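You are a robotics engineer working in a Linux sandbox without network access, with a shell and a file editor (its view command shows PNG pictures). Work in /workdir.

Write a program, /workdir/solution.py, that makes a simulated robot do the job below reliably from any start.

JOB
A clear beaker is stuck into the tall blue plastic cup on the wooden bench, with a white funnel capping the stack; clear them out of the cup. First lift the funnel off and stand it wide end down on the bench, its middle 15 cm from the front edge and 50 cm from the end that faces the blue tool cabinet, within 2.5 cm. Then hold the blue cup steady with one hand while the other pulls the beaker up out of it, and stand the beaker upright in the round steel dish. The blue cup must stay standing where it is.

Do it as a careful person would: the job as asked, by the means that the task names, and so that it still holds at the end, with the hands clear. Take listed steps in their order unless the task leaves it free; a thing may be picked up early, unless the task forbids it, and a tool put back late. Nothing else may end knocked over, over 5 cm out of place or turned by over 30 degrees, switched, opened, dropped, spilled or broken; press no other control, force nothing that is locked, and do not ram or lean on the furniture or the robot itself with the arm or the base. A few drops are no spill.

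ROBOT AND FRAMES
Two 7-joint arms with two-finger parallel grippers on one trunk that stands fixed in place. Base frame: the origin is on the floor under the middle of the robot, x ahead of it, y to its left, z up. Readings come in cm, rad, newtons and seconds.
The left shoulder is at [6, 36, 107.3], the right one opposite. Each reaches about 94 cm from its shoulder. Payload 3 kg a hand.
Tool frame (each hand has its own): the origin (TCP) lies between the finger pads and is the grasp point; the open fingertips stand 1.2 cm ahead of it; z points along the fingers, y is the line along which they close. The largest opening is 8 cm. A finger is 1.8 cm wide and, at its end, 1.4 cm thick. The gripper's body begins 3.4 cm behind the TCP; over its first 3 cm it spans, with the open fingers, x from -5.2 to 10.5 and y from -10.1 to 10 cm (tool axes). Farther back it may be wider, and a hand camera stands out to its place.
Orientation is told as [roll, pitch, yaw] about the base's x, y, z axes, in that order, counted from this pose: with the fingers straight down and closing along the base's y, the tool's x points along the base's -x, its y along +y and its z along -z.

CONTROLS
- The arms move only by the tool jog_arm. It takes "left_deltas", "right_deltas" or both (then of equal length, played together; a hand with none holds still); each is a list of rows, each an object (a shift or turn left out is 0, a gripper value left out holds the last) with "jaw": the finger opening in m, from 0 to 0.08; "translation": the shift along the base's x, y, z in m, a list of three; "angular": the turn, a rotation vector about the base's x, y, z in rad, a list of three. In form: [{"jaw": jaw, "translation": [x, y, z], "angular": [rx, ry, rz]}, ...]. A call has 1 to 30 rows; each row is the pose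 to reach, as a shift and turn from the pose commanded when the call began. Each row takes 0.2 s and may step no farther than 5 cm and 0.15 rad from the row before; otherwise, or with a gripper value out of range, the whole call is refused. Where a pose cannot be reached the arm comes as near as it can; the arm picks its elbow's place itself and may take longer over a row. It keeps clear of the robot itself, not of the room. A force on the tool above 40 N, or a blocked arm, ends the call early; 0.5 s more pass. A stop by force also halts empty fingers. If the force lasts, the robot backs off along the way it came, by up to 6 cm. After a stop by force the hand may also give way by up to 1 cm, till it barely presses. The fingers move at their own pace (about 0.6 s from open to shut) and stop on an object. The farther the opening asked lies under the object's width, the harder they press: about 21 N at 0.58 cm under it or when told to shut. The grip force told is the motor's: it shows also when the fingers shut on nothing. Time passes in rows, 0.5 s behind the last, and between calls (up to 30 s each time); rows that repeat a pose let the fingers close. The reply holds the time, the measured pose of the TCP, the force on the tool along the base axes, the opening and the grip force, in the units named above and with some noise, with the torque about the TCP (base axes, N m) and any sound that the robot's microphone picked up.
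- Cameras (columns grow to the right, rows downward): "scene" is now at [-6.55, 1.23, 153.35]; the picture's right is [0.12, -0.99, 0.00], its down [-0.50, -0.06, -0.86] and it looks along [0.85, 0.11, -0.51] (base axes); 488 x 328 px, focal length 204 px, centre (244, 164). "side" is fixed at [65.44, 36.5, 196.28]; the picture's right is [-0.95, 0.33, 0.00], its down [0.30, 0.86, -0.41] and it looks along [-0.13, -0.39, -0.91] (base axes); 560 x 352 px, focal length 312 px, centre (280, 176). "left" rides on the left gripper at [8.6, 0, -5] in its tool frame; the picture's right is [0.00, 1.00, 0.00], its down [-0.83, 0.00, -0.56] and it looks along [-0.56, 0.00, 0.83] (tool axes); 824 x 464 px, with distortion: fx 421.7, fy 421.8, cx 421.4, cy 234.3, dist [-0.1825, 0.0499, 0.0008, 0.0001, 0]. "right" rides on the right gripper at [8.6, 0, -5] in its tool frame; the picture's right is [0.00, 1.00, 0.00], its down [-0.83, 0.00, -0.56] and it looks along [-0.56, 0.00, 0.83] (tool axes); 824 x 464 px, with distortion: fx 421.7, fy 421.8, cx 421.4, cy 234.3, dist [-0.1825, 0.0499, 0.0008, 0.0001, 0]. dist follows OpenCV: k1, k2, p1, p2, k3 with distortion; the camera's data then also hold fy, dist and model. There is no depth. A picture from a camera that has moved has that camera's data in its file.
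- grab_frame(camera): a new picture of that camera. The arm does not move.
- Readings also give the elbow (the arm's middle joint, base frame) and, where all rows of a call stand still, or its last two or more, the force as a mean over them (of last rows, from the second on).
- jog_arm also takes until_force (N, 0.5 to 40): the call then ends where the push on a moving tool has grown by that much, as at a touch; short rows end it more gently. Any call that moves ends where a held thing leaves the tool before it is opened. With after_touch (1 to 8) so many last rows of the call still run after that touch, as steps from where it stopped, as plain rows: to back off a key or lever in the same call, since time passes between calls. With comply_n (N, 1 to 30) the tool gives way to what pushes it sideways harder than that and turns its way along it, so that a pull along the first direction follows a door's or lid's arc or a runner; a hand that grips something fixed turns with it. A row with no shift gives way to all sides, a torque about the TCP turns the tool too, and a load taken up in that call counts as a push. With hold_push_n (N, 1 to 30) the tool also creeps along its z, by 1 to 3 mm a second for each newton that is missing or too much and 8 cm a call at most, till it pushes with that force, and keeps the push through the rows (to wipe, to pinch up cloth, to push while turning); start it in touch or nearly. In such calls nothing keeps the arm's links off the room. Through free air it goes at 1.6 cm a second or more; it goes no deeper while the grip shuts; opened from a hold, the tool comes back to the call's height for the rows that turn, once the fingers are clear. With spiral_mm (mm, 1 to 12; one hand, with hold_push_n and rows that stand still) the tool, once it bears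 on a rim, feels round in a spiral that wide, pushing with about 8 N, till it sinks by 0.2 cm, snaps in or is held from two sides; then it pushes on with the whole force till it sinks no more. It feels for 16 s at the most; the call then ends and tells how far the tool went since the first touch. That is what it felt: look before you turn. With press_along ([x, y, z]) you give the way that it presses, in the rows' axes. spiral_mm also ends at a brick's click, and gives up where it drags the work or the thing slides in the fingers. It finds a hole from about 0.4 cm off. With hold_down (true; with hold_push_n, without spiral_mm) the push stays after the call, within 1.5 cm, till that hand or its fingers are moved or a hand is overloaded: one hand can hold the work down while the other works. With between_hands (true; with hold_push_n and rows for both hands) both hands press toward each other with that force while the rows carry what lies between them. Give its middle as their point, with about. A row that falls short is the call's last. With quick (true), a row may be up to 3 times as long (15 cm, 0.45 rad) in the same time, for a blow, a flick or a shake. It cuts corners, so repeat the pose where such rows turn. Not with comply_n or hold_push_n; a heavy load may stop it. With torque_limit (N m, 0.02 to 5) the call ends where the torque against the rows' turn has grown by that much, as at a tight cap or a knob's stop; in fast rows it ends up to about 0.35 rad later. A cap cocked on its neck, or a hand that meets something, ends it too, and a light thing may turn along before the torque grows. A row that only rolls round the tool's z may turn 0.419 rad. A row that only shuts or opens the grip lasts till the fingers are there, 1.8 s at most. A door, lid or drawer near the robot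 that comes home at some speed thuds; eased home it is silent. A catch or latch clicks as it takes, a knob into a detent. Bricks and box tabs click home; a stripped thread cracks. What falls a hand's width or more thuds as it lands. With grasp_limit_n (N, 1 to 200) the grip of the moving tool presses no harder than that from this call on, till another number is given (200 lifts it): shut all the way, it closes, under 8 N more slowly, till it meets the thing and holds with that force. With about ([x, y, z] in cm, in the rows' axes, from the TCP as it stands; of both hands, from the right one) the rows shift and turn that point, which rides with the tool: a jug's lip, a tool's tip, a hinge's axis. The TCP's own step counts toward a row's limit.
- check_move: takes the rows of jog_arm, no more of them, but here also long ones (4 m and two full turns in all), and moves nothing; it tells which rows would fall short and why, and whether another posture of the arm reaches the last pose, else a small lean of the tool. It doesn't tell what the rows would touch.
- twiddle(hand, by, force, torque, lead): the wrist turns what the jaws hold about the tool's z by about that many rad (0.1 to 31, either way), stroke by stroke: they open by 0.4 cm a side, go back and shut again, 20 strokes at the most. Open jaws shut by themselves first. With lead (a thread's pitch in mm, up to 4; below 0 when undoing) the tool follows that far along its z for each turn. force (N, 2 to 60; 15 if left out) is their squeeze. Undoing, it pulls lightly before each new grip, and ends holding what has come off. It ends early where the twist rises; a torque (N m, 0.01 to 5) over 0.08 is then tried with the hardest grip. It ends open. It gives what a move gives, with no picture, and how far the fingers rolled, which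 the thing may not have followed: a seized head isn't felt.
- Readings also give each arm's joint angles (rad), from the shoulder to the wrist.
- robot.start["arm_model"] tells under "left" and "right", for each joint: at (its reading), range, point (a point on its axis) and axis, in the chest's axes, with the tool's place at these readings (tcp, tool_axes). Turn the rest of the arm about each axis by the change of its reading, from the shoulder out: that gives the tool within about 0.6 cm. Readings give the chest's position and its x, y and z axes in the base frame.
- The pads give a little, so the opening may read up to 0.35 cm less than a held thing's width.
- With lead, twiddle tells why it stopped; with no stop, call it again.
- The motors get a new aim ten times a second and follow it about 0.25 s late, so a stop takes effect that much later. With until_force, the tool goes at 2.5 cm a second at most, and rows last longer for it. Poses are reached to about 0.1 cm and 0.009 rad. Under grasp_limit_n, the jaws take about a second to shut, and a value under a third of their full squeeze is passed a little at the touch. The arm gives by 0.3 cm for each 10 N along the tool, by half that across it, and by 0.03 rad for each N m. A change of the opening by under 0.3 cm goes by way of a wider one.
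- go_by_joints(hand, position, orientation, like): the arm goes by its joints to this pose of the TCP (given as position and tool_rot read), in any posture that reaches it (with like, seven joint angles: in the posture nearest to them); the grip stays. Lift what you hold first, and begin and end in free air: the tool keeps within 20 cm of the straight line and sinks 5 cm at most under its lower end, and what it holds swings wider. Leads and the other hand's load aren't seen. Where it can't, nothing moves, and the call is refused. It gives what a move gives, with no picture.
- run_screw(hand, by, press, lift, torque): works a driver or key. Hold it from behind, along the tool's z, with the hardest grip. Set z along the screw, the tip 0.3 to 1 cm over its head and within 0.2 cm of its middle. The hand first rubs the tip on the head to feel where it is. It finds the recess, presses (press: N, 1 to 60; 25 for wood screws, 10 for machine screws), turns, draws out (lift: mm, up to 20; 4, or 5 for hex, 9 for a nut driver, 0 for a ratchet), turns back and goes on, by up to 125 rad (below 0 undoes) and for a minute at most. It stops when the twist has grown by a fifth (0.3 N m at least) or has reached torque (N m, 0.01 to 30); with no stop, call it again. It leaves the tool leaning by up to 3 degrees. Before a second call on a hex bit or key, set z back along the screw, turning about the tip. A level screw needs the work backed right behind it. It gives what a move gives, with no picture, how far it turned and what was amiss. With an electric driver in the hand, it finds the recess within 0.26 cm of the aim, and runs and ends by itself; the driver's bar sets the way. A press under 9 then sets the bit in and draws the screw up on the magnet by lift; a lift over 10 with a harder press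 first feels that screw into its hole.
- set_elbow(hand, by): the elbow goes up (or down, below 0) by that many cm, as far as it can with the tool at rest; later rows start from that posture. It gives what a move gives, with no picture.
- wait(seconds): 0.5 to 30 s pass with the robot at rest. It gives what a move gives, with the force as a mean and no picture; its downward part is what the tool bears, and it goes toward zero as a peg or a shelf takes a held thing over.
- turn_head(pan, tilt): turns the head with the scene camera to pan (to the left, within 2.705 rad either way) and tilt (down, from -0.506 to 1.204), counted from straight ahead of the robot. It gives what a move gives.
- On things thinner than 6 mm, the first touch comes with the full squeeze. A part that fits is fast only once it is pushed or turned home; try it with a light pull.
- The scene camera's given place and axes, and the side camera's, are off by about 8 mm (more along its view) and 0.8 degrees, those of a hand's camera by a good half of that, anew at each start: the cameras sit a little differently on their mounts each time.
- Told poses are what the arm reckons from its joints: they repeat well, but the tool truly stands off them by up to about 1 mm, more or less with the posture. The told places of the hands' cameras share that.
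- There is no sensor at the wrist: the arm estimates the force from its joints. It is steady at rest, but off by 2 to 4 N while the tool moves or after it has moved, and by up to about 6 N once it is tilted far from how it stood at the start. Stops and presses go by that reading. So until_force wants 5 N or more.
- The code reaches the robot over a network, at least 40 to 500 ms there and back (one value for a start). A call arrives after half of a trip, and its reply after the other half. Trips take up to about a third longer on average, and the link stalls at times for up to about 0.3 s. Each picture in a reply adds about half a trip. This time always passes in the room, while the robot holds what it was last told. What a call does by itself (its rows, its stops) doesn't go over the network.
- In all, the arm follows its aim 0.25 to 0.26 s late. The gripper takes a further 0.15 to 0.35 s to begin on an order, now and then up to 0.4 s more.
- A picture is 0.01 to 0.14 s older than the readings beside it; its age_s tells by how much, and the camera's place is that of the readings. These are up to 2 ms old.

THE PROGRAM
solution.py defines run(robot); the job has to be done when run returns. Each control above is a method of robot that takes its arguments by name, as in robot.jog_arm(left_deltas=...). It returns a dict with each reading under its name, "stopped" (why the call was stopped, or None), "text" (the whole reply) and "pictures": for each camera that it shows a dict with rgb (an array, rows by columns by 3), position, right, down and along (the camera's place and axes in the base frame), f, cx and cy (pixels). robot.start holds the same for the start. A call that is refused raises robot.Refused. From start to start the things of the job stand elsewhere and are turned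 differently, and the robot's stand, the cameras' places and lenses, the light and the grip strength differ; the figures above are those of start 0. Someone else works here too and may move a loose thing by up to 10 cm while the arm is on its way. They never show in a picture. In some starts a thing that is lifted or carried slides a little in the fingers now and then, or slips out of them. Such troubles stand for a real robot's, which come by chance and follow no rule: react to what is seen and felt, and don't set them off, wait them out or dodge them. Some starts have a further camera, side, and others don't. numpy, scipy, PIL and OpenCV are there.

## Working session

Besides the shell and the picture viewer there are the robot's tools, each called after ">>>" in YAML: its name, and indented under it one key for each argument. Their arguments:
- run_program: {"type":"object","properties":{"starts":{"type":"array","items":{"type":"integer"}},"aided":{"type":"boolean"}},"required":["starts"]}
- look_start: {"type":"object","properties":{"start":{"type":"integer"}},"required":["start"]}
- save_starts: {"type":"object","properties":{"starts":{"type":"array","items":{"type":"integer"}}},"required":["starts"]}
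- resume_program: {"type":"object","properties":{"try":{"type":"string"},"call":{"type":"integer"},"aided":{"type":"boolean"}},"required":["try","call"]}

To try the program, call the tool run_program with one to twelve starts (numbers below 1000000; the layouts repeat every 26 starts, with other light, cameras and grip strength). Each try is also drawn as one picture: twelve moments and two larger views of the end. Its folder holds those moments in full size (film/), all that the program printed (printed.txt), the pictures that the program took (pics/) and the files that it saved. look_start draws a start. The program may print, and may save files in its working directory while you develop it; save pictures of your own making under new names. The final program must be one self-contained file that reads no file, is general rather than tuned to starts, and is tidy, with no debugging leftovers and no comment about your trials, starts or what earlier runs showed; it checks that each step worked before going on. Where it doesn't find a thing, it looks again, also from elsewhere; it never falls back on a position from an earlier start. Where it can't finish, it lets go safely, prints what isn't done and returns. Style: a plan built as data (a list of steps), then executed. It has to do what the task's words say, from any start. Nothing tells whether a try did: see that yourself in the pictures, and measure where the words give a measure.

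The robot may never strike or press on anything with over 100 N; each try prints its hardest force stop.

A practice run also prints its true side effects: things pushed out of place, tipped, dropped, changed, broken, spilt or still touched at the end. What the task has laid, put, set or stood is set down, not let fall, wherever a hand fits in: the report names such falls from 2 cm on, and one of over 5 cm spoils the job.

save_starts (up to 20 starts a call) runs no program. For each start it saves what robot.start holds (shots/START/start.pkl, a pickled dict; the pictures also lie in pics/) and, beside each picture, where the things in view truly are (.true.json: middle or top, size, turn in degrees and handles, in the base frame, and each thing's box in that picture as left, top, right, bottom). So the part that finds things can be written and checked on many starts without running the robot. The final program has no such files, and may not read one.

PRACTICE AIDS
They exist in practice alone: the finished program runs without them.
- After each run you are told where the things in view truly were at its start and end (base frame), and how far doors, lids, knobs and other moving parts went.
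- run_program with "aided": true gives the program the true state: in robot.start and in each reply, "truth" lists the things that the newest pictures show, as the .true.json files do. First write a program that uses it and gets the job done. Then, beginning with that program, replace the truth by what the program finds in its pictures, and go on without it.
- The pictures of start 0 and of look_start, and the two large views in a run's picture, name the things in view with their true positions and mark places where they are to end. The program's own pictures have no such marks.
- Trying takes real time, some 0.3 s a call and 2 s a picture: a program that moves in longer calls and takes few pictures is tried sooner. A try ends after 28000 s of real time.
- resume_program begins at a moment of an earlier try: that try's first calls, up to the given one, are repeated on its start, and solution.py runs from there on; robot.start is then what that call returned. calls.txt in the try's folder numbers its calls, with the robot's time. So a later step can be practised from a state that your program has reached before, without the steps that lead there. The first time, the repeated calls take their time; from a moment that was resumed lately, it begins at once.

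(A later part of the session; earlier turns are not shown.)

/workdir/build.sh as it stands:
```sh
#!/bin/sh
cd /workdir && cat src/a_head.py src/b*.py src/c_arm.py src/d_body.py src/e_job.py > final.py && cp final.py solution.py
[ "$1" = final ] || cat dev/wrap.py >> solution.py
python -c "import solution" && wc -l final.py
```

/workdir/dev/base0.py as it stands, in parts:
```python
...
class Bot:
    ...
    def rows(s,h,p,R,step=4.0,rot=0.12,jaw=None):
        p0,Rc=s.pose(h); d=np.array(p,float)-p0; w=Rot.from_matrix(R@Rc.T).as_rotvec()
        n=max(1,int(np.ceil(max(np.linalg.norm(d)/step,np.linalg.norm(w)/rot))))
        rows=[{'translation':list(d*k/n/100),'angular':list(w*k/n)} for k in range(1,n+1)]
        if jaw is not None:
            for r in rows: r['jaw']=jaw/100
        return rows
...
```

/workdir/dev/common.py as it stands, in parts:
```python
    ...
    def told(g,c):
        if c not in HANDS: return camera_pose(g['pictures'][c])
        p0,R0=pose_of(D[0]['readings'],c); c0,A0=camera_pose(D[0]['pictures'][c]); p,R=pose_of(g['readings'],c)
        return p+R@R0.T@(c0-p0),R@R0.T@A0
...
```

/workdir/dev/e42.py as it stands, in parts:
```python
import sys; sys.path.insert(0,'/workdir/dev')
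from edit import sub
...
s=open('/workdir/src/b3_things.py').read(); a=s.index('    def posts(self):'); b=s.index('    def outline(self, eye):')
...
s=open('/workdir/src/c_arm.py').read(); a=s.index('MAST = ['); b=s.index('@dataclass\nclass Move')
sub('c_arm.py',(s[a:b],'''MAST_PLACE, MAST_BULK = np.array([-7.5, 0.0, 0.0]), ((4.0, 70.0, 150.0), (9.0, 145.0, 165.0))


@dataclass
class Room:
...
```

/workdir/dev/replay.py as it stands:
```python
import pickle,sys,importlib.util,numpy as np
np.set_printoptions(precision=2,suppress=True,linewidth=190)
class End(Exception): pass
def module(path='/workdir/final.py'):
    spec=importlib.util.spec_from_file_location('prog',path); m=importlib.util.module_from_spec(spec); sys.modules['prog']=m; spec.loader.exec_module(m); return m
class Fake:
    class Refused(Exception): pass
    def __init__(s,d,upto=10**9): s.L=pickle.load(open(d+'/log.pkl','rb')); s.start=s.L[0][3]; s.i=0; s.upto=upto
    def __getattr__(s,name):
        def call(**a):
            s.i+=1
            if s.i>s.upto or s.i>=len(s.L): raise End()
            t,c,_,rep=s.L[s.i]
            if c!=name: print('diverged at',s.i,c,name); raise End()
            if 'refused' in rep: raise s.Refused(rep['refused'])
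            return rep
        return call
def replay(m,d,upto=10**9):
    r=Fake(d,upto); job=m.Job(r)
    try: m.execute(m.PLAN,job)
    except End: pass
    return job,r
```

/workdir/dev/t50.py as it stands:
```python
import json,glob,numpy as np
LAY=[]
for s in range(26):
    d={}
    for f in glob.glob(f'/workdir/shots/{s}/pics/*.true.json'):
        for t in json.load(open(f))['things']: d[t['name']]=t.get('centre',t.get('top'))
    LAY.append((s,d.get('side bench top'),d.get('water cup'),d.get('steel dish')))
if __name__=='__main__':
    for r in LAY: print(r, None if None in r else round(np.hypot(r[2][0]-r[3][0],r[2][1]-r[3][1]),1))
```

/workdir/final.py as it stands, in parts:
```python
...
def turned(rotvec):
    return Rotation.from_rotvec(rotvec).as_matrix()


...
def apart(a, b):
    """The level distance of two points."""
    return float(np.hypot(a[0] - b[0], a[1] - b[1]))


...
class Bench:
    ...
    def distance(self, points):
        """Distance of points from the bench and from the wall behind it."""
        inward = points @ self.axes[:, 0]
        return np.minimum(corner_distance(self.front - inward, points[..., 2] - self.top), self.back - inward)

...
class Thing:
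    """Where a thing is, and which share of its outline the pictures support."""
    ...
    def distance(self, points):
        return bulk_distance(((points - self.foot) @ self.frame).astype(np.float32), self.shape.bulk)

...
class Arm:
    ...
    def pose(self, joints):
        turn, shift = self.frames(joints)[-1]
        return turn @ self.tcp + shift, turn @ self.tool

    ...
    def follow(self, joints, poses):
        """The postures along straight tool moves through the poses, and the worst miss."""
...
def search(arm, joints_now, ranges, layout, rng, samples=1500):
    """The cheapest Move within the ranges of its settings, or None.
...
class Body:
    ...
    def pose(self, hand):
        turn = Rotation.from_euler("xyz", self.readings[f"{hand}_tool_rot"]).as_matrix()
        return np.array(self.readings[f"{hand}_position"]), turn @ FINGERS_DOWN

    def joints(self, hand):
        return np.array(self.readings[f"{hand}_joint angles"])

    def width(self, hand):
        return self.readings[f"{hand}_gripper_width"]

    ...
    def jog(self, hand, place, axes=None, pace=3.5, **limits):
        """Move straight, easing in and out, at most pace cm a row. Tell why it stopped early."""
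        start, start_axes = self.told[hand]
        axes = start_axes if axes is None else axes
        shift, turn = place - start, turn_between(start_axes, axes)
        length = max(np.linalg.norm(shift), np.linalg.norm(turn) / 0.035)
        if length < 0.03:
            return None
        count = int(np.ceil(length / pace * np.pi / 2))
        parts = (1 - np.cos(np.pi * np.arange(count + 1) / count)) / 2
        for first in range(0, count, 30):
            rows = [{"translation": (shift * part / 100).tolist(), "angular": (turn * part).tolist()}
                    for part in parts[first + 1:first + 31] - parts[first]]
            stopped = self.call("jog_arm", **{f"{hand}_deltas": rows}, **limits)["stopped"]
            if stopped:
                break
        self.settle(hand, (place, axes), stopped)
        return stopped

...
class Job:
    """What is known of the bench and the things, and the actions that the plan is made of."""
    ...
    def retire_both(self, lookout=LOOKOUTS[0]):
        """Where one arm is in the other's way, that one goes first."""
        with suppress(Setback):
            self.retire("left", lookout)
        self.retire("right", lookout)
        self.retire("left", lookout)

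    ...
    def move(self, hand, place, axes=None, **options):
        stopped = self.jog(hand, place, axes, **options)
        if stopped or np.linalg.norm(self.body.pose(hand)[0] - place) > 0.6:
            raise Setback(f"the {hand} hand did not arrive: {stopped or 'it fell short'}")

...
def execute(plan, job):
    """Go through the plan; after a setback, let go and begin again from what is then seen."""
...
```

```bash
cd /workdir && cat > dev/t51.py <<'E'
"""kinematic mock: whole plan on random layouts, perception replaced by the known places"""
import os; os.environ['OMP_NUM_THREADS']=os.environ['OPENBLAS_NUM_THREADS']='1'
import sys,glob,io,contextlib,time; sys.path.insert(0,'/workdir/dev')
from replay import *
from dataclasses import replace
from scipy.spatial.transform import Rotation
m=module()
class Mock:
    class Refused(Exception): pass
    def __init__(s,job): s.job=job; s.b=job.body; s.r=job.body.readings; s.n=0
    def put(s,h,q):
        p,a=s.b.arms[h].pose(q[None])
        import warnings
        with warnings.catch_warnings(action='ignore'): e=Rotation.from_matrix(a[0]@m.FINGERS_DOWN).as_euler('xyz')
        return {h+'_position':p[0],h+'_tool_rot':e,h+'_joint angles':q,'stopped':None}
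    def go_by_joints(s,hand,position,orientation,like): s.n+=1; return s.put(hand,np.array(like))
    def turn_head(s,**a): return {}
    def jog_arm(s,until_force=None,**a):
        s.n+=1
        (k,rows),=a.items(); h=k.split('_')[0]
        if 'jaw' in rows[0]:
            w=8.0 if rows[0]['jaw']>0 else (1.6 if s.job.taking is m.FUNNEL else 7.0)
            return {h+'_gripper_width':w,'stopped':None}
        p,R=s.b.told[h]; stop=None
        poses=[((p+100*np.array(r['translation']))[None],(m.turned(r['angular'])@R)[None]) for r in rows]
        if until_force==6: poses=[((poses[-1][0]+1.5*m.UP),poses[-1][1])]; stop='touch'
        tr,miss=s.b.arms[h].follow(s.b.joints(h)[None],poses)
        return {**s.put(h,tr[0,-1]),'stopped':stop}
class J(m.Job):
    def survey(s): s.retire_both()
    def look_closely(s,*a): pass
    def dish_has_moved(s): return False
    def grip(s,shape,move): s.taking=shape; s.log.append(f'{shape.name[0]}{move.hand[0]}{move.cost:.1f}'); return m.Job.grip(s,shape,move)
def base(d):
    r=Fake(d); job=J(r); m.Job.survey(job); job.log=[]; job.body.robot=Mock(job); return job
def attempt(d,cup,dish):
    job=base(d); top=job.bench.top; c=np.array([*cup,top])
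    job.things={m.CUP:m.Thing(m.CUP,c),m.DISH:m.Thing(m.DISH,np.array([*dish,top])),m.FUNNEL:m.Thing(m.FUNNEL,c+19*m.UP),m.BEAKER:m.Thing(m.BEAKER,c+12.5*m.UP)}
    plan=[replace(st,action=getattr(J,st.action.__name__)) for st in m.PLAN]
    out=io.StringIO()
    with contextlib.redirect_stdout(out): ok=m.execute(plan,job)
    return ok,job,out.getvalue()
if __name__=='__main__':
    seed=int(sys.argv[1]); rng=np.random.default_rng(seed); dirs=sorted(glob.glob('/workdir/runs/023_*'))
    for i in range(int(sys.argv[2])):
        d=dirs[rng.integers(len(dirs))]; job=base(d)
        while True:
            cup=rng.uniform([job.bench.front+4,-20],[92,26]); dish=rng.uniform([job.bench.front+6,0],[86,58]); z=[job.bench.top+2]
            if m.apart(cup,dish)>17 and min(m.apart(cup,job.funnel_place),m.apart(dish,job.funnel_place))>12 and job.clutter.distance(np.r_[cup,z])>8 and job.clutter.distance(np.r_[dish,z])>10: break
        t=time.time(); ok,job,out=attempt(d,cup,dish)
        print(d[-3:],cup.round(1),dish.round(1),'OK ' if ok else 'FAIL',' '.join(job.log),f'{time.time()-t:.0f}s',out.replace('\n',' | ')[:200],flush=True)
E
(timeout 540 python dev/t51.py 1 30 > /tmp/a1.txt 2>&1 &) ; timeout 540 python dev/t51.py 2 30 > /tmp/a2.txt 2>&1; sleep 5; cat /tmp/a1.txt /tmp/a2.txt
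```

```text
135 [54.1 14.7] [71.7 19.1] OK  fr0.5 cr1.6 bl0.5 15s 
136 [83.8 -6.1] [69.1  7.8] OK  fr0.7 cl3.1 br1.3 14s 
134 [61.  -7.9] [78.3 16.3] OK  fr0.5 cr1.6 bl0.5 15s 
134 [74.2 -7.3] [60.1 56.3] OK  fr0.5 cr2.1 bl0.7 bl0.5 21s Could not stand the beaker in the dish: the left hand did not arrive: it fell short. | 
135 [57.6  8.7] [79.1 35.6] OK  fr0.5 cr2.0 bl0.4 15s 
136 [55.5  9.5] [81.4 34.4] OK  fr0.5 cr1.9 bl0.5 15s 
139 [85.8  3.4] [70.9 43.7] OK  fl0.8 cr2.5 bl1.0 15s 
133 [63.1 17.7] [77.8 45.7] OK  fr0.6 cr1.7 bl0.4 15s 
140 [ 85.3 -11.2] [62.1 49.6] OK  fr0.7 cr5.3 bl2.6 bl0.5 20s Could not stand the beaker in the dish: the left hand did not arrive: it fell short. | 
132 [69.5  7.1] [55.8 39.1] OK  fr0.6 cr1.9 bl0.6 16s 
135 [ 80.  -11.8] [67.3  0.3] OK  fr0.6 cl3.7 br0.7 14s 
141 [63.4 -0.6] [58.4 36.7] OK  fr0.5 cr1.6 bl0.5 16s 
139 [81.3 10.1] [68.4 50.3] OK  fl0.5 cr1.9 bl0.7 15s 
134 [77.7 17.3] [65.7 31.5] OK  fl0.6 cr2.8 bl0.9 15s 
140 [70.8 -0.6] [77.3 26.4] OK  fr0.5 cr1.8 bl0.6 14s 
132 [70.5 -3.1] [58.5 11.8] OK  fr0.5 cl2.2 br0.4 15s 
134 [65.3 -5.6] [72.9 56.4] OK  fr0.5 cr1.9 bl0.6 bl0.4 21s Could not stand the beaker in the dish: the left hand did not arrive: it fell short. | 
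133 [84.3 16.4] [79.7 34.6] OK  fl0.8 cr3.7 bl0.7 13s 
134 [79.9  3. ] [57.5 28.3] OK  fl0.6 cl1.7 br0.8 15s 
141 [ 61.4 -13.9] [70.8 45.5] OK  fr0.4 cr1.8 bl0.6 bl0.4 21s Could not stand the beaker in the dish: the left hand did not arrive: it fell short. | 
141 [83.   4.2] [59.8 56. ] OK  fl0.6 cr2.3 bl0.9 bl0.4 20s Could not stand the beaker in the dish: the left hand did not arrive: it fell short. | 
133 [71.7 -6.4] [82.   7.2] OK  fr0.5 cr1.7 bl0.9 14s 
141 [60.5 -1.9] [62.3 48.8] OK  fr0.5 cr2.0 bl0.7 15s 
138 [73.5 -5.8] [67.4 54.6] OK  fr0.5 cr2.0 bl0.7 bl0.4 20s Could not stand the beaker in the dish: the left hand did not arrive: it fell short. | 
141 [72.3 24.7] [64.  43.4] OK  fl0.6 fr0.5 cr2.0 bl0.5 18s Could not stand the funnel on its place: the left hand did not arrive: it fell short. | 
132 [ 70.3 -10.4] [83.1  1. ] OK  fr0.5 cr1.7 bl0.7 14s 
139 [84.5  9. ] [66.3 44.1] OK  fl0.6 cr2.1 bl1.0 15s 
133 [58.9  0.6] [69.7 27.7] OK  fr0.4 cr1.5 bl0.5 15s 
140 [68.2 17.5] [62.4 34.8] OK  fl0.6 cr1.9 bl0.7 14s 
133 [ 82.8 -11.4] [61.5 15.9] OK  fr0.6 cl1.8 br0.6 14s 
132 [ 75.  -13.1] [68.5 38.8] OK  fr0.5 cr2.5 bl0.9 16s 
137 [ 68.2 -11.4] [65.7 29.6] OK  fr0.5 cr1.8 bl0.6 15s 
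138 [ 80.1 -15.1] [58.5 11.7] OK  fr0.5 cl1.7 br0.6 15s 
140 [88.1 11.3] [82.1 37.4] OK  fl0.7 cr4.8 bl1.6 13s 
135 [73.2  7.3] [81.7 25.4] OK  fl0.5 cr1.9 bl0.5 14s 
134 [80.  -4.4] [71.3 12.5] OK  fr0.6 cl2.6 br1.2 14s 
133 [59.3 12.3] [71.9 52.1] OK  fr0.5 cr1.8 bl0.4 15s 
131 [82.9 -1.3] [61.1 10. ] OK  fl0.7 cl3.1 br1.4 14s 
135 [ 76.6 -14.8] [55.7 48.3] OK  fr0.5 cr4.4 bl1.5 bl0.5 21s Could not stand the beaker in the dish: the left hand did not arrive: it fell short. | 
132 [57.   0.7] [70.2 36. ] OK  fr0.5 cr1.8 bl0.5 15s 
137 [89.6 14.5] [72.8 35.8] FAIL fl0.8 20s Could not hold the cup steady: no way was found to hold the cup and take the beaker. | Could not hold the cup steady: no way was found to hold the cup and take the beaker. | Could not hold the cup ste
136 [72.8 24.4] [62. 40.] OK  fl0.5 cr2.1 bl0.7 15s 
141 [53.7 -6.4] [55.5 48. ] OK  fr0.4 cr1.8 bl0.5 15s 
136 [70.2 -6.1] [74.  16.6] OK  fr0.5 cr1.6 bl0.5 14s 
138 [ 83.1 -17.1] [61.  26.5] OK  fr0.6 cl3.1 br0.6 16s 
140 [80.7 21.6] [82.5 46. ] OK  fl0.6 cr3.8 bl0.6 13s 
133 [79.1 -2.3] [71.6 46.7] OK  fr0.6 cr2.0 bl0.9 15s 
130 [74.5 -6.7] [58.5  0.2] OK  fr0.5 cl2.6 br0.4 14s 
130 [ 79.2 -10.6] [63.1 27. ] OK  fr0.6 cl1.8 br0.7 15s 
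140 [66.3  9.5] [69.4 40.4] OK  fr0.5 cr2.0 bl0.6 15s 
137 [71.3  7.1] [74.4 40.2] OK  fl0.5 cr1.7 bl0.5 14s 
131 [73.2 11.2] [70.3 53. ] OK  fl0.5 cr1.9 bl0.5 15s 
132 [ 62.3 -16.5] [78.1  2.4] OK  fr0.4 cl1.6 br0.6 14s 
138 [80.4 -7. ] [70.3 51.7] OK  fr0.6 cr2.4 bl1.1 bl0.4 21s Could not stand the beaker in the dish: the left hand did not arrive: it fell short. | 
140 [73.9 -3.7] [65.  27.5] OK  fr0.5 cl1.7 br0.8 15s 
132 [ 59.7 -12.9] [68.5 34.7] OK  fr0.4 cr1.8 bl0.5 17s 
139 [70.1 -9.4] [57.1  9.8] OK  fr0.5 cl1.8 br0.4 14s 
```

```bash
cd /workdir && python - <<'E'
p='dev/t51.py'; s=open(p).read()
s=s.replace("p,R=s.b.told[h]; stop=None","p,R=s.b.pose(h); stop=None")
s=s.replace("if m.apart(cup,dish)>17 and","if max(m.apart(cup,(6,36)),m.apart(cup,(6,-36)))<95 and (cup[0]>78 or m.apart(cup,dish)<24 or cup[1]<-12) and m.apart(cup,dish)>17 and")
open(p,'w').write(s)
E
(timeout 560 python dev/t51.py 3 40 > /tmp/a1.txt 2>&1 &) ; timeout 560 python dev/t51.py 4 40 > /tmp/a2.txt 2>&1; sleep 3; cat /tmp/a1.txt /tmp/a2.txt | wc -l; cat /tmp/a1.txt /tmp/a2.txt | grep -E "Could|FAIL|c[lr][4-9]\.|Error" | cut -c1-200
```

```text
59
132 [90.9 -0.2] [70.5 55.4] OK  fl2.3 cr4.9 bl3.2 17s 
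137 [ 83.8 -16.1] [84.1 14. ] OK  fr0.6 cl4.3 br1.6 16s 
133 [ 84.7 -16.9] [84.1 40.2] FAIL fr0.6 19s Could not hold the cup steady: no way was found to hold the cup and take the beaker. | Could not hold the cup steady: no way was found to hold the cup and 
141 [91.8 -0.8] [75.  31.6] OK  fr3.7 cr5.6 bl3.4 20s 
```

```bash
cd /workdir && cat > dev/t52.py <<'E'
import sys; sys.path.insert(0,'/workdir/dev')
from t51 import *
from t50 import LAY
for s in map(int,sys.argv[1:]):
    d=[x for x in sorted(glob.glob('/workdir/runs/0[12][0-9]_start*')) if int(x.split('start')[1])>=100 and int(x.split('start')[1])%26==s][-1]
    _,_,cup,dish=LAY[s]; cup=np.array(cup[:2]); toward=np.arctan2(cup[1]-dish[1],cup[0]-dish[0])
    for a in (0,np.pi/3,np.pi/2*1.3,toward,-np.pi/2*1.3):
        nd=np.array(dish[:2])+10*np.array([np.cos(a),np.sin(a)])
        if m.apart(nd,cup)<12: continue
        ok,job,out=attempt(d,cup,nd)
        print(s,cup.round(1),nd.round(1),'OK ' if ok else 'FAIL',' '.join(job.log),out.replace('\n',' | ')[:100],flush=True)
E
(timeout 570 python dev/t52.py 2 3 6 9 5 > /tmp/a1.txt 2>&1 &) ; timeout 570 python dev/t52.py 10 12 17 21 25 > /tmp/a2.txt 2>&1; sleep 3; cat /tmp/a1.txt /tmp/a2.txt | cut -c1-170
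```

```text
2 [88.6  6.1] [83.8 38.9] OK  fl0.9 cr3.1 bl1.1 
2 [88.6  6.1] [78.8 47.6] OK  fl0.9 cr3.6 bl1.0 
2 [88.6  6.1] [69.3 47.8] OK  fl0.9 cr3.5 bl1.4 
2 [88.6  6.1] [77.9 29.8] OK  fl0.9 cr3.3 bl1.2 
2 [88.6  6.1] [69.3 30. ] OK  fl0.9 cr3.0 bl1.2 
3 [84.7 10.4] [69.7 24.2] OK  fl0.8 cr3.4 bl0.8 
3 [84.7 10.4] [64.7 32.9] OK  fl0.8 cr2.9 bl0.8 
3 [84.7 10.4] [55.2 33.1] OK  fl0.8 cr2.3 bl0.9 
3 [84.7 10.4] [68.5 19.4] OK  fl0.8 cr3.5 bl1.2 
3 [84.7 10.4] [55.2 15.3] OK  fl0.8 cl3.0 br1.6 
6 [ 82.7 -18.6] [85.5  3.5] OK  fr0.6 cl4.2 br1.2 
6 [ 82.7 -18.6] [80.5 12.2] OK  fr0.6 cl4.2 br1.3 
6 [ 82.7 -18.6] [71.  12.4] OK  fr0.6 cl4.1 br1.0 
6 [ 82.7 -18.6] [78.6 -6. ] OK  fr0.6 cl5.7 br0.6 
6 [ 82.7 -18.6] [71.  -5.4] FAIL fr0.6 Could not hold the cup steady: no way was found to hold the cup and take the beaker. | Could not hol
9 [ 72.4 -10.7] [94.4 50.8] OK  fr0.5 cr2.4 bl1.1 
9 [ 72.4 -10.7] [89.4 59.5] OK  fr0.5 cr2.1 bl0.9 
9 [ 72.4 -10.7] [79.9 59.7] OK  fr0.5 cr1.9 bl0.7 
9 [ 72.4 -10.7] [82.5 41. ] OK  fr0.5 cr1.8 bl0.7 
9 [ 72.4 -10.7] [79.9 41.9] OK  fr0.5 cr1.8 bl0.7 
5 [80.6  1.8] [68.5  8.8] OK  fl0.6 cl3.1 br0.9 
5 [80.6  1.8] [59.  9.] OK  fl0.6 cl3.1 br1.0 
5 [80.6  1.8] [59.  -8.8] OK  fl0.6 cl3.0 br1.8 
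10 [74.3  2.9] [89.6 57.8] OK  fr0.6 cr2.3 bl0.9 
10 [74.3  2.9] [84.6 66.5] OK  fr0.6 cr2.1 bl0.8 
10 [74.3  2.9] [75.1 66.7] OK  fr0.6 cr1.8 bl0.7 
10 [74.3  2.9] [78.6 47.8] OK  fr0.6 cr1.7 bl0.6 
10 [74.3  2.9] [75.1 48.9] OK  fr0.6 cr1.8 bl0.7 
12 [85.2 -7.1] [90.8 43.1] OK  fr0.7 cr3.6 bl1.7 
12 [85.2 -7.1] [85.8 51.8] OK  fr0.7 cr3.7 bl2.2 
12 [85.2 -7.1] [76.3 52. ] OK  fr0.7 cr3.8 bl1.8 
12 [85.2 -7.1] [81.7 33.1] OK  fr0.7 cr3.7 bl2.2 
12 [85.2 -7.1] [76.3 34.2] OK  fr0.7 cr3.7 bl1.8 
17 [85.7 10.3] [73.3 44.1] OK  fl0.6 cr2.4 bl0.8 
17 [85.7 10.3] [68.3 52.8] OK  fl0.6 cr2.5 bl1.0 
17 [85.7 10.3] [58.8 53. ] OK  fl0.6 cr2.3 bl0.9 
17 [85.7 10.3] [68.8 35.8] OK  fl0.6 cr2.5 bl1.0 
17 [85.7 10.3] [58.8 35.2] OK  fl0.6 cr2.5 bl0.9 
21 [91.6  4. ] [81.3 32.4] OK  fl1.7 cr6.0 bl2.1 
21 [91.6  4. ] [76.3 41.1] OK  fl1.7 cr6.1 bl2.1 
21 [91.6  4. ] [66.8 41.3] OK  fl1.7 cr6.2 bl2.1 
21 [91.6  4. ] [77.1 24.3] OK  fl1.7 cr6.1 bl2.1 
21 [91.6  4. ] [66.8 23.5] OK  fl1.7 cr6.2 bl2.2 
25 [ 81.1 -10.9] [68.2 28.6] OK  fr0.6 cl2.2 br1.0 
25 [ 81.1 -10.9] [63.2 37.3] OK  fr0.6 cr3.3 bl1.3 
25 [ 81.1 -10.9] [53.7 37.5] OK  fr0.6 cl2.0 br0.9 
25 [ 81.1 -10.9] [63.2 19.9] OK  fr0.6 cl1.7 br0.6 
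25 [ 81.1 -10.9] [53.7 19.7] OK  fr0.6 cl1.7 br0.6 
```

```bash
cd /workdir && ./build.sh final && cmp final.py solution.py && awk 'length>120{print FILENAME": "FNR": "length}' solution.py; (python -m pyflakes solution.py 2>&1 | head); python - <<'E'
import ast,re,collections
src=open('/workdir/solution.py').read(); tree=ast.parse(src)
names=collections.Counter(re.findall(r'[A-Za-z_]\w*',src))
defs=set()
for n in ast.walk(tree):
    if isinstance(n,(ast.FunctionDef,ast.ClassDef)): defs.add(n.name)
    elif isinstance(n,ast.Name) and isinstance(n.ctx,ast.Store): defs.add(n.id)
    elif isinstance(n,ast.Attribute) and isinstance(n.ctx,ast.Store): defs.add(n.attr)
    elif isinstance(n,ast.alias): defs.add(n.asname or n.name)
    elif isinstance(n,ast.arg): defs.add(n.arg)
print('used once:',[d for d in defs if names[d]==1])
for n in ast.walk(tree):
    if isinstance(n,ast.FunctionDef):
        loads={x.id for x in ast.walk(n) if isinstance(x,ast.Name) and isinstance(x.ctx,ast.Load)}
        stores={x.id for x in ast.walk(n) if isinstance(x,ast.Name) and isinstance(x.ctx,ast.Store)}|{a.arg for a in n.args.args}
        un=stores-loads-{'_','self'}
        if un: print(n.name,un)
print([l for l in src.split('\n') if re.search(r'open\(|pickle|truth|print\(|trial|debug|TODO',l)])
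E
grep -n "#" solution.py | grep -v "^[0-9]*:# ---" | cut -c1-150
```

```text
1499 final.py
python3.13: No module named pyflakes
used once: ['__post_init__']
growing_lighter {'tint'}
growing_warmer {'light'}
growing_cooler {'light'}
dark_line {'tint'}
['            print(f"Could not {step.name}: {setback}.")', '        print("Done: the funnel stands on its place and the beaker in the dish.")', '    print(f"Not done: {\' and \'.join(left) or \'the last check\'}.")']
77:WOOD_WARMTH = 0.36  # the wood's red less its blue, as a share of its brightness
85:    told: tuple           # the camera's place and axes
86:    blockers: np.ndarray  # balls (x, y, z, radius) that may hide things
87:    pads: np.ndarray      # the outlines of the finger pads of the camera's own hand
88:    mount: np.ndarray     # shift and turn, in the camera's own axes
255:BOARD_POINTS = (90, 60, 40, 40)  # looked for on its front, back, right and left edge
256:# Edges of a dark finger pad in the tool frame, y counted from its face: start, end, outward, points.
327:    # In front, the board's face and the shelf under it show wood too, but not to all cameras alike.
446:    profile: tuple   # (radius, height) of what shows of it, from the foot upward
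447:    bulk: tuple      # cylinders (radius, low, high) that cover it
448:    mask: object     # gives an image of how well each pixel suits it, from 0 to 1
449:    inset: float     # how far inside the outline that mask is read
450:    edge: object     # what its outline looks like, going outward
451:    enough: float    # the share of its outline that has to be seen
452:    fallen: tuple = None  # the tilt and the height of its foot when it lies on its side
481:# Of the clear beaker, only the rim shows everywhere; its whole glass shows against the wood.
488:# How far a fit may take a thing from where it is expected: x, y, z and the two tilts.
492:BEAKER_IN_CUP, FUNNEL_ON_STACK, DISH_FLOOR = 12.5, 19.0, 0.35  # heights of feet over the bench
500:    tilt: tuple = (0.0, 0.0)  # about the base's x and y
648:# Balls that cover the right arm, stretched upward: link, place from the shoulder, radius.
655:# Balls that cover the hand, in the tool frame: what stands out from it, then palm and fingers.
773:    other_arm: np.ndarray  # its balls (x, y, z, radius)
969:# Balls that cover a finger, in the tool frame with y counted from its face.
1019:HEADROOM = 2.5  # kept round a carried thing
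1025:    height: object  # of the TCP over the thing's foot
1026:    short: object   # how far the TCP stays short of its axis
1027:    stages: list    # the halts on the way out: (back along the fingers, up)
1052:    style: object  # gives the Grasp for settings within the ranges
1054:    widths: tuple  # the least and the most that the opening reads on it
1121:# Where the left hand looks over the bench from (the right one mirrors it): place, heading, dip,
1122:# and the head's pan and tilt.
1150:        self.exits = {hand: [] for hand in HANDS}  # shifts in the tool frame that lead back to free air
1152:    # ---- what is known
1183:    # ---- looking
1236:    # ---- moving
1289:    # ---- gripping
1365:    # ---- carrying
1374:            # The tapered cup may have slid up in its hand; it then comes down with the beaker.
```

>>> run_program:
  starts: [142,143,144,145,146,147,148,149,150,151,152,153]

```text
start 142: the program ran to its end; ended at 143 s after 73 calls; force stops 0; side effects: none; picture: runs/024_start142/film.png
truly, at the start (base frame, cm): funnel middle [86.2, -7.4, 115.2], turned -17.0 degrees; side bench top top [86.5, -5.0, 90.0], turned -90.0 degrees; water cup middle [85.2, -7.1, 97.5], turned -17.0 degrees; lab beaker middle [85.0, -7.1, 107.3], turned -17.0 degrees; steel dish middle [80.8, 43.1, 93.0], turned -70.0 degrees
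truly, at the end (base frame, cm): funnel middle [70.0, -30.5, 96.2], turned -16.0 degrees; side bench top top [86.5, -5.0, 90.0], turned -90.0 degrees; water cup middle [85.2, -7.1, 97.5], turned -17.0 degrees; lab beaker middle [81.0, 42.9, 95.1], turned -13.0 degrees; steel dish middle [80.8, 43.1, 93.0], turned -70.0 degrees
truly, parts that move: spray bottle trigger turns from 0 (shut) to 20 (open) degrees: -0 at the start, -0 to -0 on the way, -0 at the end; right side bench drawer slides from 0 (shut) to 415 (open) mm: 0 at the start, 0 to 0 on the way, 0 at the end; torch switch slides from 0 (shut) to 10 (open) mm: 0 at the start, 0 to 0 on the way, 0 at the end; left side bench drawer slides from 0 (shut) to 415 (open) mm: 0 at the start, 0 to 0 on the way, 0 at the end
Done: the funnel stands on its place and the beaker in the dish.

start 143: the program ran to its end; ended at 148 s after 68 calls; force stops 0; side effects: none; picture: runs/024_start143/film.png
truly, at the start (base frame, cm): funnel middle [63.6, -9.6, 115.2], turned -12.0 degrees; side bench top top [86.5, 0.0, 90.0], turned -90.0 degrees; water cup middle [62.6, -9.4, 97.5], turned -12.0 degrees; lab beaker middle [62.4, -9.4, 107.3], turned -12.0 degrees; steel dish middle [62.3, 21.1, 93.0], turned 94.0 degrees
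truly, at the end (base frame, cm): funnel middle [70.1, -25.4, 96.2], turned -12.0 degrees; side bench top top [86.5, 0.0, 90.0], turned -90.0 degrees; water cup middle [62.7, -9.5, 97.5], turned -12.0 degrees; lab beaker middle [62.5, 21.2, 95.1], turned -12.0 degrees; steel dish middle [62.3, 21.1, 93.0], turned 94.0 degrees
truly, parts that move: spray bottle trigger turns from 0 (shut) to 20 (open) degrees: -0 at the start, -0 to -0 on the way, -0 at the end; right side bench drawer slides from 0 (shut) to 415 (open) mm: 0 at the start, 0 to 0 on the way, 0 at the end; torch switch slides from 0 (shut) to 10 (open) mm: 0 at the start, 0 to 0 on the way, 0 at the end; left side bench drawer slides from 0 (shut) to 415 (open) mm: 0 at the start, 0 to 0 on the way, 0 at the end
Done: the funnel stands on its place and the beaker in the dish.

start 144: the program ran to its end; ended at 166 s after 73 calls; force stops 0; side effects: none; picture: runs/024_start144/film.png
truly, at the start (base frame, cm): funnel middle [75.1, 0.0, 115.2], turned 97.0 degrees; side bench top top [81.5, 0.0, 90.0], turned -90.0 degrees; water cup middle [75.2, -1.0, 97.5], turned 97.0 degrees; lab beaker middle [75.2, -1.2, 107.3], turned 97.0 degrees; steel dish middle [61.5, 15.6, 93.0], turned -126.0 degrees
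truly, at the end (base frame, cm): funnel middle [64.1, -24.3, 96.2], turned 97.0 degrees; side bench top top [81.5, 0.0, 90.0], turned -90.0 degrees; water cup middle [74.9, -1.5, 97.5], turned 103.0 degrees; lab beaker middle [61.7, 15.4, 95.1], turned 97.0 degrees; steel dish middle [61.5, 15.6, 93.0], turned -126.0 degrees
truly, parts that move: spray bottle trigger turns from 0 (shut) to 20 (open) degrees: -0 at the start, -0 to -0 on the way, -0 at the end; right side bench drawer slides from 0 (shut) to 415 (open) mm: 0 at the start, 0 to 0 on the way, 0 at the end; torch switch slides from 0 (shut) to 10 (open) mm: 0 at the start, 0 to 0 on the way, 0 at the end; left side bench drawer slides from 0 (shut) to 415 (open) mm: 0 at the start, 0 to 0 on the way, 0 at the end
Done: the funnel stands on its place and the beaker in the dish.

start 145: the program ran to its end; ended at 193 s after 94 calls; force stops 0; side effects: none; picture: runs/024_start145/film.png
truly, at the start (base frame, cm): funnel middle [73.8, -0.4, 115.2], turned -114.0 degrees; side bench top top [81.5, 0.0, 90.0], turned -90.0 degrees; water cup middle [74.2, 0.5, 97.5], turned -114.0 degrees; lab beaker middle [74.3, 0.7, 107.3], turned -114.0 degrees; steel dish middle [64.6, 41.9, 93.0], turned -122.0 degrees
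truly, at the end (base frame, cm): funnel middle [63.5, -25.7, 96.2], turned -118.0 degrees; side bench top top [81.5, 0.0, 90.0], turned -90.0 degrees; water cup middle [74.2, 0.5, 97.5], turned -114.0 degrees; lab beaker middle [64.7, 41.9, 95.1], turned -113.0 degrees; steel dish middle [64.6, 41.9, 93.0], turned -122.0 degrees
truly, parts that move: spray bottle trigger turns from 0 (shut) to 20 (open) degrees: -0 at the start, -0 to -0 on the way, -0 at the end; right side bench drawer slides from 0 (shut) to 415 (open) mm: 0 at the start, 0 to 0 on the way, 0 at the end; torch switch slides from 0 (shut) to 10 (open) mm: 0 at the start, 0 to 0 on the way, 0 at the end; left side bench drawer slides from 0 (shut) to 415 (open) mm: 0 at the start, 0 to 0 on the way, 0 at the end
Could not confirm the funnel's place: the funnel does not stand where it should.
Done: the funnel stands on its place and the beaker in the dish.

start 146: the program ran to its end; ended at 133 s after 72 calls; force stops 0; side effects: none; picture: runs/024_start146/film.png
truly, at the start (base frame, cm): funnel middle [68.3, 2.4, 115.2], turned -178.0 degrees; side bench top top [81.5, 0.0, 90.0], turned -90.0 degrees; water cup middle [69.3, 2.5, 97.5], turned -178.0 degrees; lab beaker middle [69.5, 2.5, 107.3], turned -178.0 degrees; steel dish middle [55.1, 33.6, 93.0], turned -167.0 degrees
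truly, at the end (base frame, cm): funnel middle [63.2, -25.4, 96.2], turned -170.0 degrees; side bench top top [81.5, 0.0, 90.0], turned -90.0 degrees; water cup middle [68.9, 2.3, 97.5], turned -176.0 degrees; lab beaker middle [55.3, 33.6, 95.1], turned -178.0 degrees; steel dish middle [55.1, 33.6, 93.0], turned -167.0 degrees
truly, parts that move: spray bottle trigger turns from 0 (shut) to 20 (open) degrees: -0 at the start, -0 to -0 on the way, -0 at the end; right side bench drawer slides from 0 (shut) to 415 (open) mm: 0 at the start, 0 to 0 on the way, 0 at the end; torch switch slides from 0 (shut) to 10 (open) mm: 0 at the start, 0 to 0 on the way, 0 at the end; left side bench drawer slides from 0 (shut) to 415 (open) mm: 0 at the start, 0 to 0 on the way, 0 at the end
Done: the funnel stands on its place and the beaker in the dish.

start 147: the program ran to its end; ended at 143 s after 69 calls; force stops 0; side effects: none; picture: runs/024_start147/film.png
truly, at the start (base frame, cm): funnel middle [84.9, 9.7, 115.2], turned -145.0 degrees; side bench top top [86.5, 0.0, 90.0], turned -90.0 degrees; water cup middle [85.7, 10.3, 97.5], turned -145.0 degrees; lab beaker middle [85.8, 10.4, 107.3], turned -145.0 degrees; steel dish middle [63.3, 44.1, 93.0], turned -100.0 degrees
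truly, at the end (base frame, cm): funnel middle [68.0, -25.6, 96.2], turned -155.0 degrees; side bench top top [86.5, 0.0, 90.0], turned -90.0 degrees; water cup middle [85.7, 10.3, 97.5], turned -145.0 degrees; lab beaker middle [63.7, 44.1, 95.1], turned -145.0 degrees; steel dish middle [63.3, 44.1, 93.0], turned -100.0 degrees
truly, parts that move: spray bottle trigger turns from 0 (shut) to 20 (open) degrees: -0 at the start, -0 to -0 on the way, -0 at the end; right side bench drawer slides from 0 (shut) to 415 (open) mm: 0 at the start, 0 to 0 on the way, 0 at the end; torch switch slides from 0 (shut) to 10 (open) mm: 0 at the start, 0 to 0 on the way, 0 at the end; left side bench drawer slides from 0 (shut) to 415 (open) mm: 0 at the start, 0 to 0 on the way, 0 at the end
Done: the funnel stands on its place and the beaker in the dish.

start 148: the program ran to its end; ended at 133 s after 71 calls; force stops 0; side effects: none; picture: runs/024_start148/film.png
truly, at the start (base frame, cm): funnel middle [70.9, 18.1, 115.2], turned -113.0 degrees; side bench top top [81.5, 0.0, 90.0], turned -90.0 degrees; water cup middle [71.3, 19.0, 97.5], turned -113.0 degrees; lab beaker middle [71.4, 19.2, 107.3], turned -113.0 degrees; steel dish middle [56.3, 34.3, 93.0], turned -93.0 degrees
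truly, at the end (base frame, cm): funnel middle [63.7, -26.2, 96.2], turned -110.0 degrees; side bench top top [81.5, 0.0, 90.0], turned -90.0 degrees; water cup middle [71.3, 18.9, 97.5], turned -113.0 degrees; lab beaker middle [56.1, 34.6, 95.1], turned -108.0 degrees; steel dish middle [56.3, 34.3, 93.0], turned -93.0 degrees
truly, parts that move: left side bench drawer slides from 0 (shut) to 415 (open) mm: 0 at the start, 0 to 0 on the way, 0 at the end; right side bench drawer slides from 0 (shut) to 415 (open) mm: 0 at the start, 0 to 0 on the way, 0 at the end; torch switch slides from 0 (shut) to 10 (open) mm: 0 at the start, 0 to 0 on the way, 0 at the end; spray bottle trigger turns from 0 (shut) to 20 (open) degrees: -0 at the start, -0 to -0 on the way, -0 at the end
Done: the funnel stands on its place and the beaker in the dish.

start 149: the program ran to its end; ended at 156 s after 71 calls; force stops 0; side effects: none; picture: runs/024_start149/film.png
truly, at the start (base frame, cm): funnel middle [78.1, -2.3, 115.2], turned 126.0 degrees; side bench top top [81.5, 0.0, 90.0], turned -90.0 degrees; water cup middle [78.7, -3.1, 97.5], turned 126.0 degrees; lab beaker middle [78.8, -3.3, 107.3], turned 126.0 degrees; steel dish middle [72.4, 33.7, 93.0], turned -115.0 degrees
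truly, at the end (base frame, cm): funnel middle [63.5, -24.4, 96.2], turned 126.0 degrees; side bench top top [81.5, 0.0, 90.0], turned -90.0 degrees; water cup middle [78.6, -2.8, 97.5], turned 126.0 degrees; lab beaker middle [72.5, 33.6, 95.1], turned 126.0 degrees; steel dish middle [72.4, 33.7, 93.0], turned -115.0 degrees
truly, parts that move: spray bottle trigger turns from 0 (shut) to 20 (open) degrees: -0 at the start, -0 to -0 on the way, -0 at the end; right side bench drawer slides from 0 (shut) to 415 (open) mm: 0 at the start, 0 to 0 on the way, 0 at the end; torch switch slides from 0 (shut) to 10 (open) mm: 0 at the start, 0 to 0 on the way, 0 at the end; left side bench drawer slides from 0 (shut) to 415 (open) mm: 0 at the start, 0 to 0 on the way, 0 at the end
Done: the funnel stands on its place and the beaker in the dish.

start 150: the program ran to its end; ended at 144 s after 68 calls; force stops 0; side effects: none; picture: runs/024_start150/film.png
truly, at the start (base frame, cm): funnel middle [59.8, 17.2, 115.2], turned -19.0 degrees; side bench top top [81.5, -5.0, 90.0], turned -90.0 degrees; water cup middle [58.8, 17.5, 97.5], turned -19.0 degrees; lab beaker middle [58.6, 17.5, 107.3], turned -19.0 degrees; steel dish middle [71.4, 39.6, 93.0], turned 12.0 degrees
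truly, at the end (base frame, cm): funnel middle [65.0, -30.6, 96.2], turned -19.0 degrees; side bench top top [81.5, -5.0, 90.0], turned -90.0 degrees; water cup middle [59.0, 17.5, 97.5], turned -18.0 degrees; lab beaker middle [71.2, 39.6, 95.1], turned -33.0 degrees; steel dish middle [71.4, 39.6, 93.0], turned 12.0 degrees
truly, parts that move: left side bench drawer slides from 0 (shut) to 415 (open) mm: 0 at the start, 0 to 0 on the way, 0 at the end; right side bench drawer slides from 0 (shut) to 415 (open) mm: 0 at the start, 0 to 0 on the way, 0 at the end; torch switch slides from 0 (shut) to 10 (open) mm: 0 at the start, 0 to 0 on the way, 0 at the end
Done: the funnel stands on its place and the beaker in the dish.

start 151: the program ran to its end; ended at 141 s after 75 calls; force stops 0; side effects: none; picture: runs/024_start151/film.png
truly, at the start (base frame, cm): funnel middle [92.0, 4.9, 115.2], turned 67.0 degrees; side bench top top [86.5, -5.0, 90.0], turned -90.0 degrees; water cup middle [91.6, 4.0, 97.5], turned 67.0 degrees; lab beaker middle [91.5, 3.8, 107.3], turned 67.0 degrees; steel dish middle [71.3, 32.4, 93.0], turned -44.0 degrees
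truly, at the end (base frame, cm): funnel middle [69.4, -29.1, 96.2], turned 67.0 degrees; side bench top top [86.5, -5.0, 90.0], turned -90.0 degrees; water cup middle [91.6, 4.0, 97.5], turned 67.0 degrees; lab beaker middle [71.5, 32.3, 95.1], turned 103.0 degrees; steel dish middle [71.3, 32.4, 93.0], turned -44.0 degrees
truly, parts that move: spray bottle trigger turns from 0 (shut) to 20 (open) degrees: -0 at the start, -0 to -0 on the way, -0 at the end; right side bench drawer slides from 0 (shut) to 415 (open) mm: 0 at the start, 0 to 0 on the way, 0 at the end; torch switch slides from 0 (shut) to 10 (open) mm: 0 at the start, 0 to 0 on the way, 0 at the end; left side bench drawer slides from 0 (shut) to 415 (open) mm: 0 at the start, 0 to 0 on the way, 0 at the end
Done: the funnel stands on its place and the beaker in the dish.

start 152: the program ran to its end; ended at 137 s after 69 calls; force stops 0; side effects: none; picture: runs/024_start152/film.png
truly, at the start (base frame, cm): funnel middle [69.2, 13.0, 115.2], turned -35.0 degrees; side bench top top [86.5, 0.0, 90.0], turned -90.0 degrees; water cup middle [68.4, 13.6, 97.5], turned -35.0 degrees; lab beaker middle [68.3, 13.7, 107.3], turned -35.0 degrees; steel dish middle [82.3, 39.9, 93.0], turned -179.0 degrees
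truly, at the end (base frame, cm): funnel middle [69.4, -26.0, 96.2], turned -69.0 degrees; side bench top top [86.5, 0.0, 90.0], turned -90.0 degrees; water cup middle [68.4, 13.6, 97.5], turned -35.0 degrees; lab beaker middle [82.2, 39.9, 95.1], turned -29.0 degrees; steel dish middle [82.3, 39.9, 93.0], turned -179.0 degrees
truly, parts that move: right side bench drawer slides from 0 (shut) to 415 (open) mm: 0 at the start, 0 to 0 on the way, 0 at the end; torch switch slides from 0 (shut) to 10 (open) mm: 0 at the start, 0 to 0 on the way, 0 at the end; spray bottle trigger turns from 0 (shut) to 20 (open) degrees: -0 at the start, -0 to -0 on the way, -0 at the end; left side bench drawer slides from 0 (shut) to 415 (open) mm: 0 at the start, 0 to 0 on the way, 0 at the end
Done: the funnel stands on its place and the beaker in the dish.

start 153: the program ran to its end; ended at 154 s after 68 calls; force stops 0; side effects: none; picture: runs/024_start153/film.png
truly, at the start (base frame, cm): funnel middle [63.2, -13.1, 115.2], turned 175.0 degrees; side bench top top [81.5, 0.0, 90.0], turned -90.0 degrees; water cup middle [64.2, -13.2, 97.5], turned 175.0 degrees; lab beaker middle [64.4, -13.2, 107.3], turned 175.0 degrees; steel dish middle [60.1, 17.0, 93.0], turned -94.0 degrees
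truly, at the end (base frame, cm): funnel middle [63.1, -25.5, 96.2], turned 175.0 degrees; side bench top top [81.5, 0.0, 90.0], turned -90.0 degrees; water cup middle [64.2, -13.2, 97.5], turned 175.0 degrees; lab beaker middle [60.5, 17.1, 95.1], turned 175.0 degrees; steel dish middle [60.1, 17.0, 93.0], turned -94.0 degrees
truly, parts that move: spray bottle trigger turns from 0 (shut) to 20 (open) degrees: -0 at the start, -0 to -0 on the way, -0 at the end; torch switch slides from 0 (shut) to 10 (open) mm: 0 at the start, 0 to 0 on the way, 0 at the end; right side bench drawer slides from 0 (shut) to 415 (open) mm: 0 at the start, 0 to 0 on the way, 0 at the end; left side bench drawer slides from 0 (shut) to 415 (open) mm: 0 at the start, 0 to 0 on the way, 0 at the end
Done: the funnel stands on its place and the beaker in the dish.
```

View /workdir/runs/024_start145/film.png

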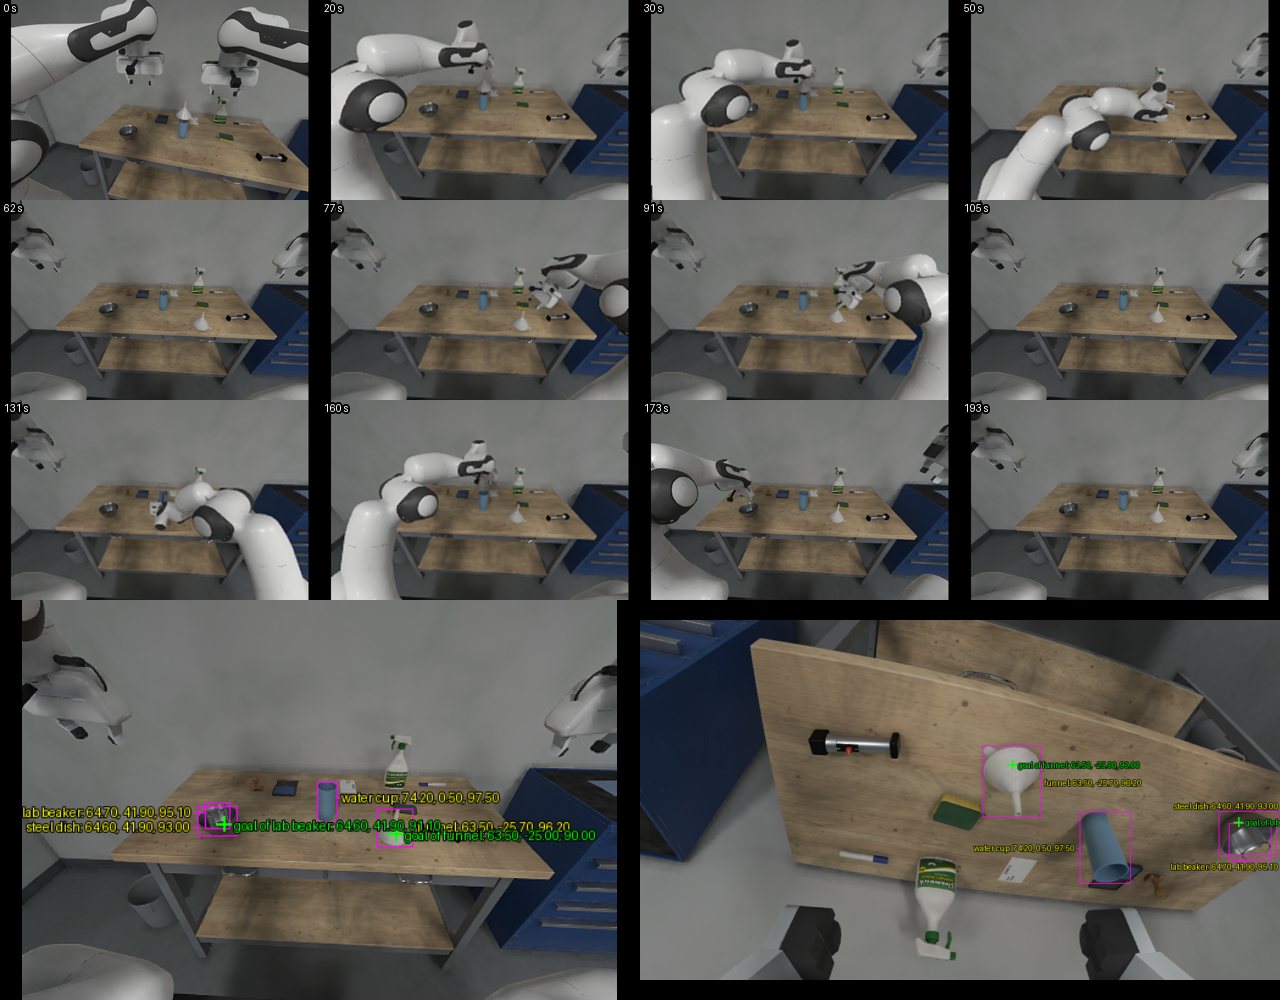

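```bash
cd /workdir/runs/024_start145 && ls . film pics | head -90 | tr '\n' ' '; echo; sed -n 1,50p calls.txt | cut -c1-200
```

```text
.: calls.txt film film.png pics printed.txt solution.py  film: 00_0s.png 01_20s.png 02_30s.png 03_50s.png 04_62s.png 05_77s.png 06_91s.png 07_105s.png 08_131s.png 09_160s.png 10_173s.png 11_193s.png  pics: 000_left.json 000_left.png 000_right.json 000_right.png 000_scene.json 000_scene.png 000_side.json 000_side.png 006_left.json 006_left.png 007_right.json 007_right.png 008_scene.json 008_scene.png 012_left.json 012_left.png 013_right.json 013_right.png 014_scene.json 014_scene.png 036_left.json 036_left.png 038_right.json 038_right.png 039_scene.json 039_scene.png 043_left.json 043_left.png 044_right.json 044_right.png 045_scene.json 045_scene.png 049_right.json 049_right.png 066_left.json 066_left.png 067_right.json 067_right.png 068_scene.json 068_scene.png 073_right.json 073_right.png 078_right.json 078_right.png 102_left.json 102_left.png 103_right.json 103_right.png 104_scene.json 104_scene.png 114_left.json 114_left.png 115_right.json 115_right.png 116_scene.json 116_scene.png 
1 2.5 s jog_arm
2 5.7 s jog_arm
3 7.1 s turn_head
4 8.5 s wait
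5 8.8 s grab_frame
6 9.2 s grab_frame
7 9.7 s grab_frame
8 20.1 s go_by_joints
9 21.4 s wait
10 21.7 s grab_frame
11 22.3 s grab_frame
12 22.9 s grab_frame
13 24.9 s jog_arm
14 30.1 s jog_arm
15 31.9 s jog_arm
16 35.1 s jog_arm
17 36.4 s jog_arm
18 38.9 s jog_arm
19 39.9 s jog_arm
20 43.7 s jog_arm
21 45.9 s jog_arm
22 48.6 s jog_arm
23 50.5 s jog_arm
24 53.5 s jog_arm
25 55.7 s go_by_joints
26 57.8 s go_by_joints
27 59.1 s turn_head
28 60.5 s wait
29 60.8 s grab_frame
30 61.2 s grab_frame
31 61.7 s grab_frame
32 66.2 s turn_head
33 67.5 s wait
34 67.8 s grab_frame
35 68.3 s grab_frame
36 68.8 s grab_frame
37 77.0 s go_by_joints
38 78.3 s wait
39 78.7 s grab_frame
40 79.9 s jog_arm
41 85.2 s jog_arm
42 87.0 s jog_arm
43 89.0 s jog_arm
44 91.0 s jog_arm
45 92.5 s jog_arm
46 94.0 s jog_arm
47 95.7 s jog_arm
48 98.7 s jog_arm
49 101.4 s go_by_joints
50 102.8 s turn_head
```

```bash
cd /workdir/runs/024_start145 && python - <<'E'
import cv2,numpy as np
ims=[cv2.imread(f) for f in ('film/03_50s.png','film/04_62s.png','film/07_105s.png')]
print(ims[0].shape)
h,w=ims[0].shape[:2]
cv2.imwrite('/workdir/dev/s145.png',np.hstack([cv2.resize(i[int(.35*h):int(.8*h),int(.45*w):int(.85*w)],None,fx=2.2*488/w,fy=2.2*488/w,interpolation=cv2.INTER_CUBIC) for i in ims]))
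E
```

```text
(400, 640, 3)
```

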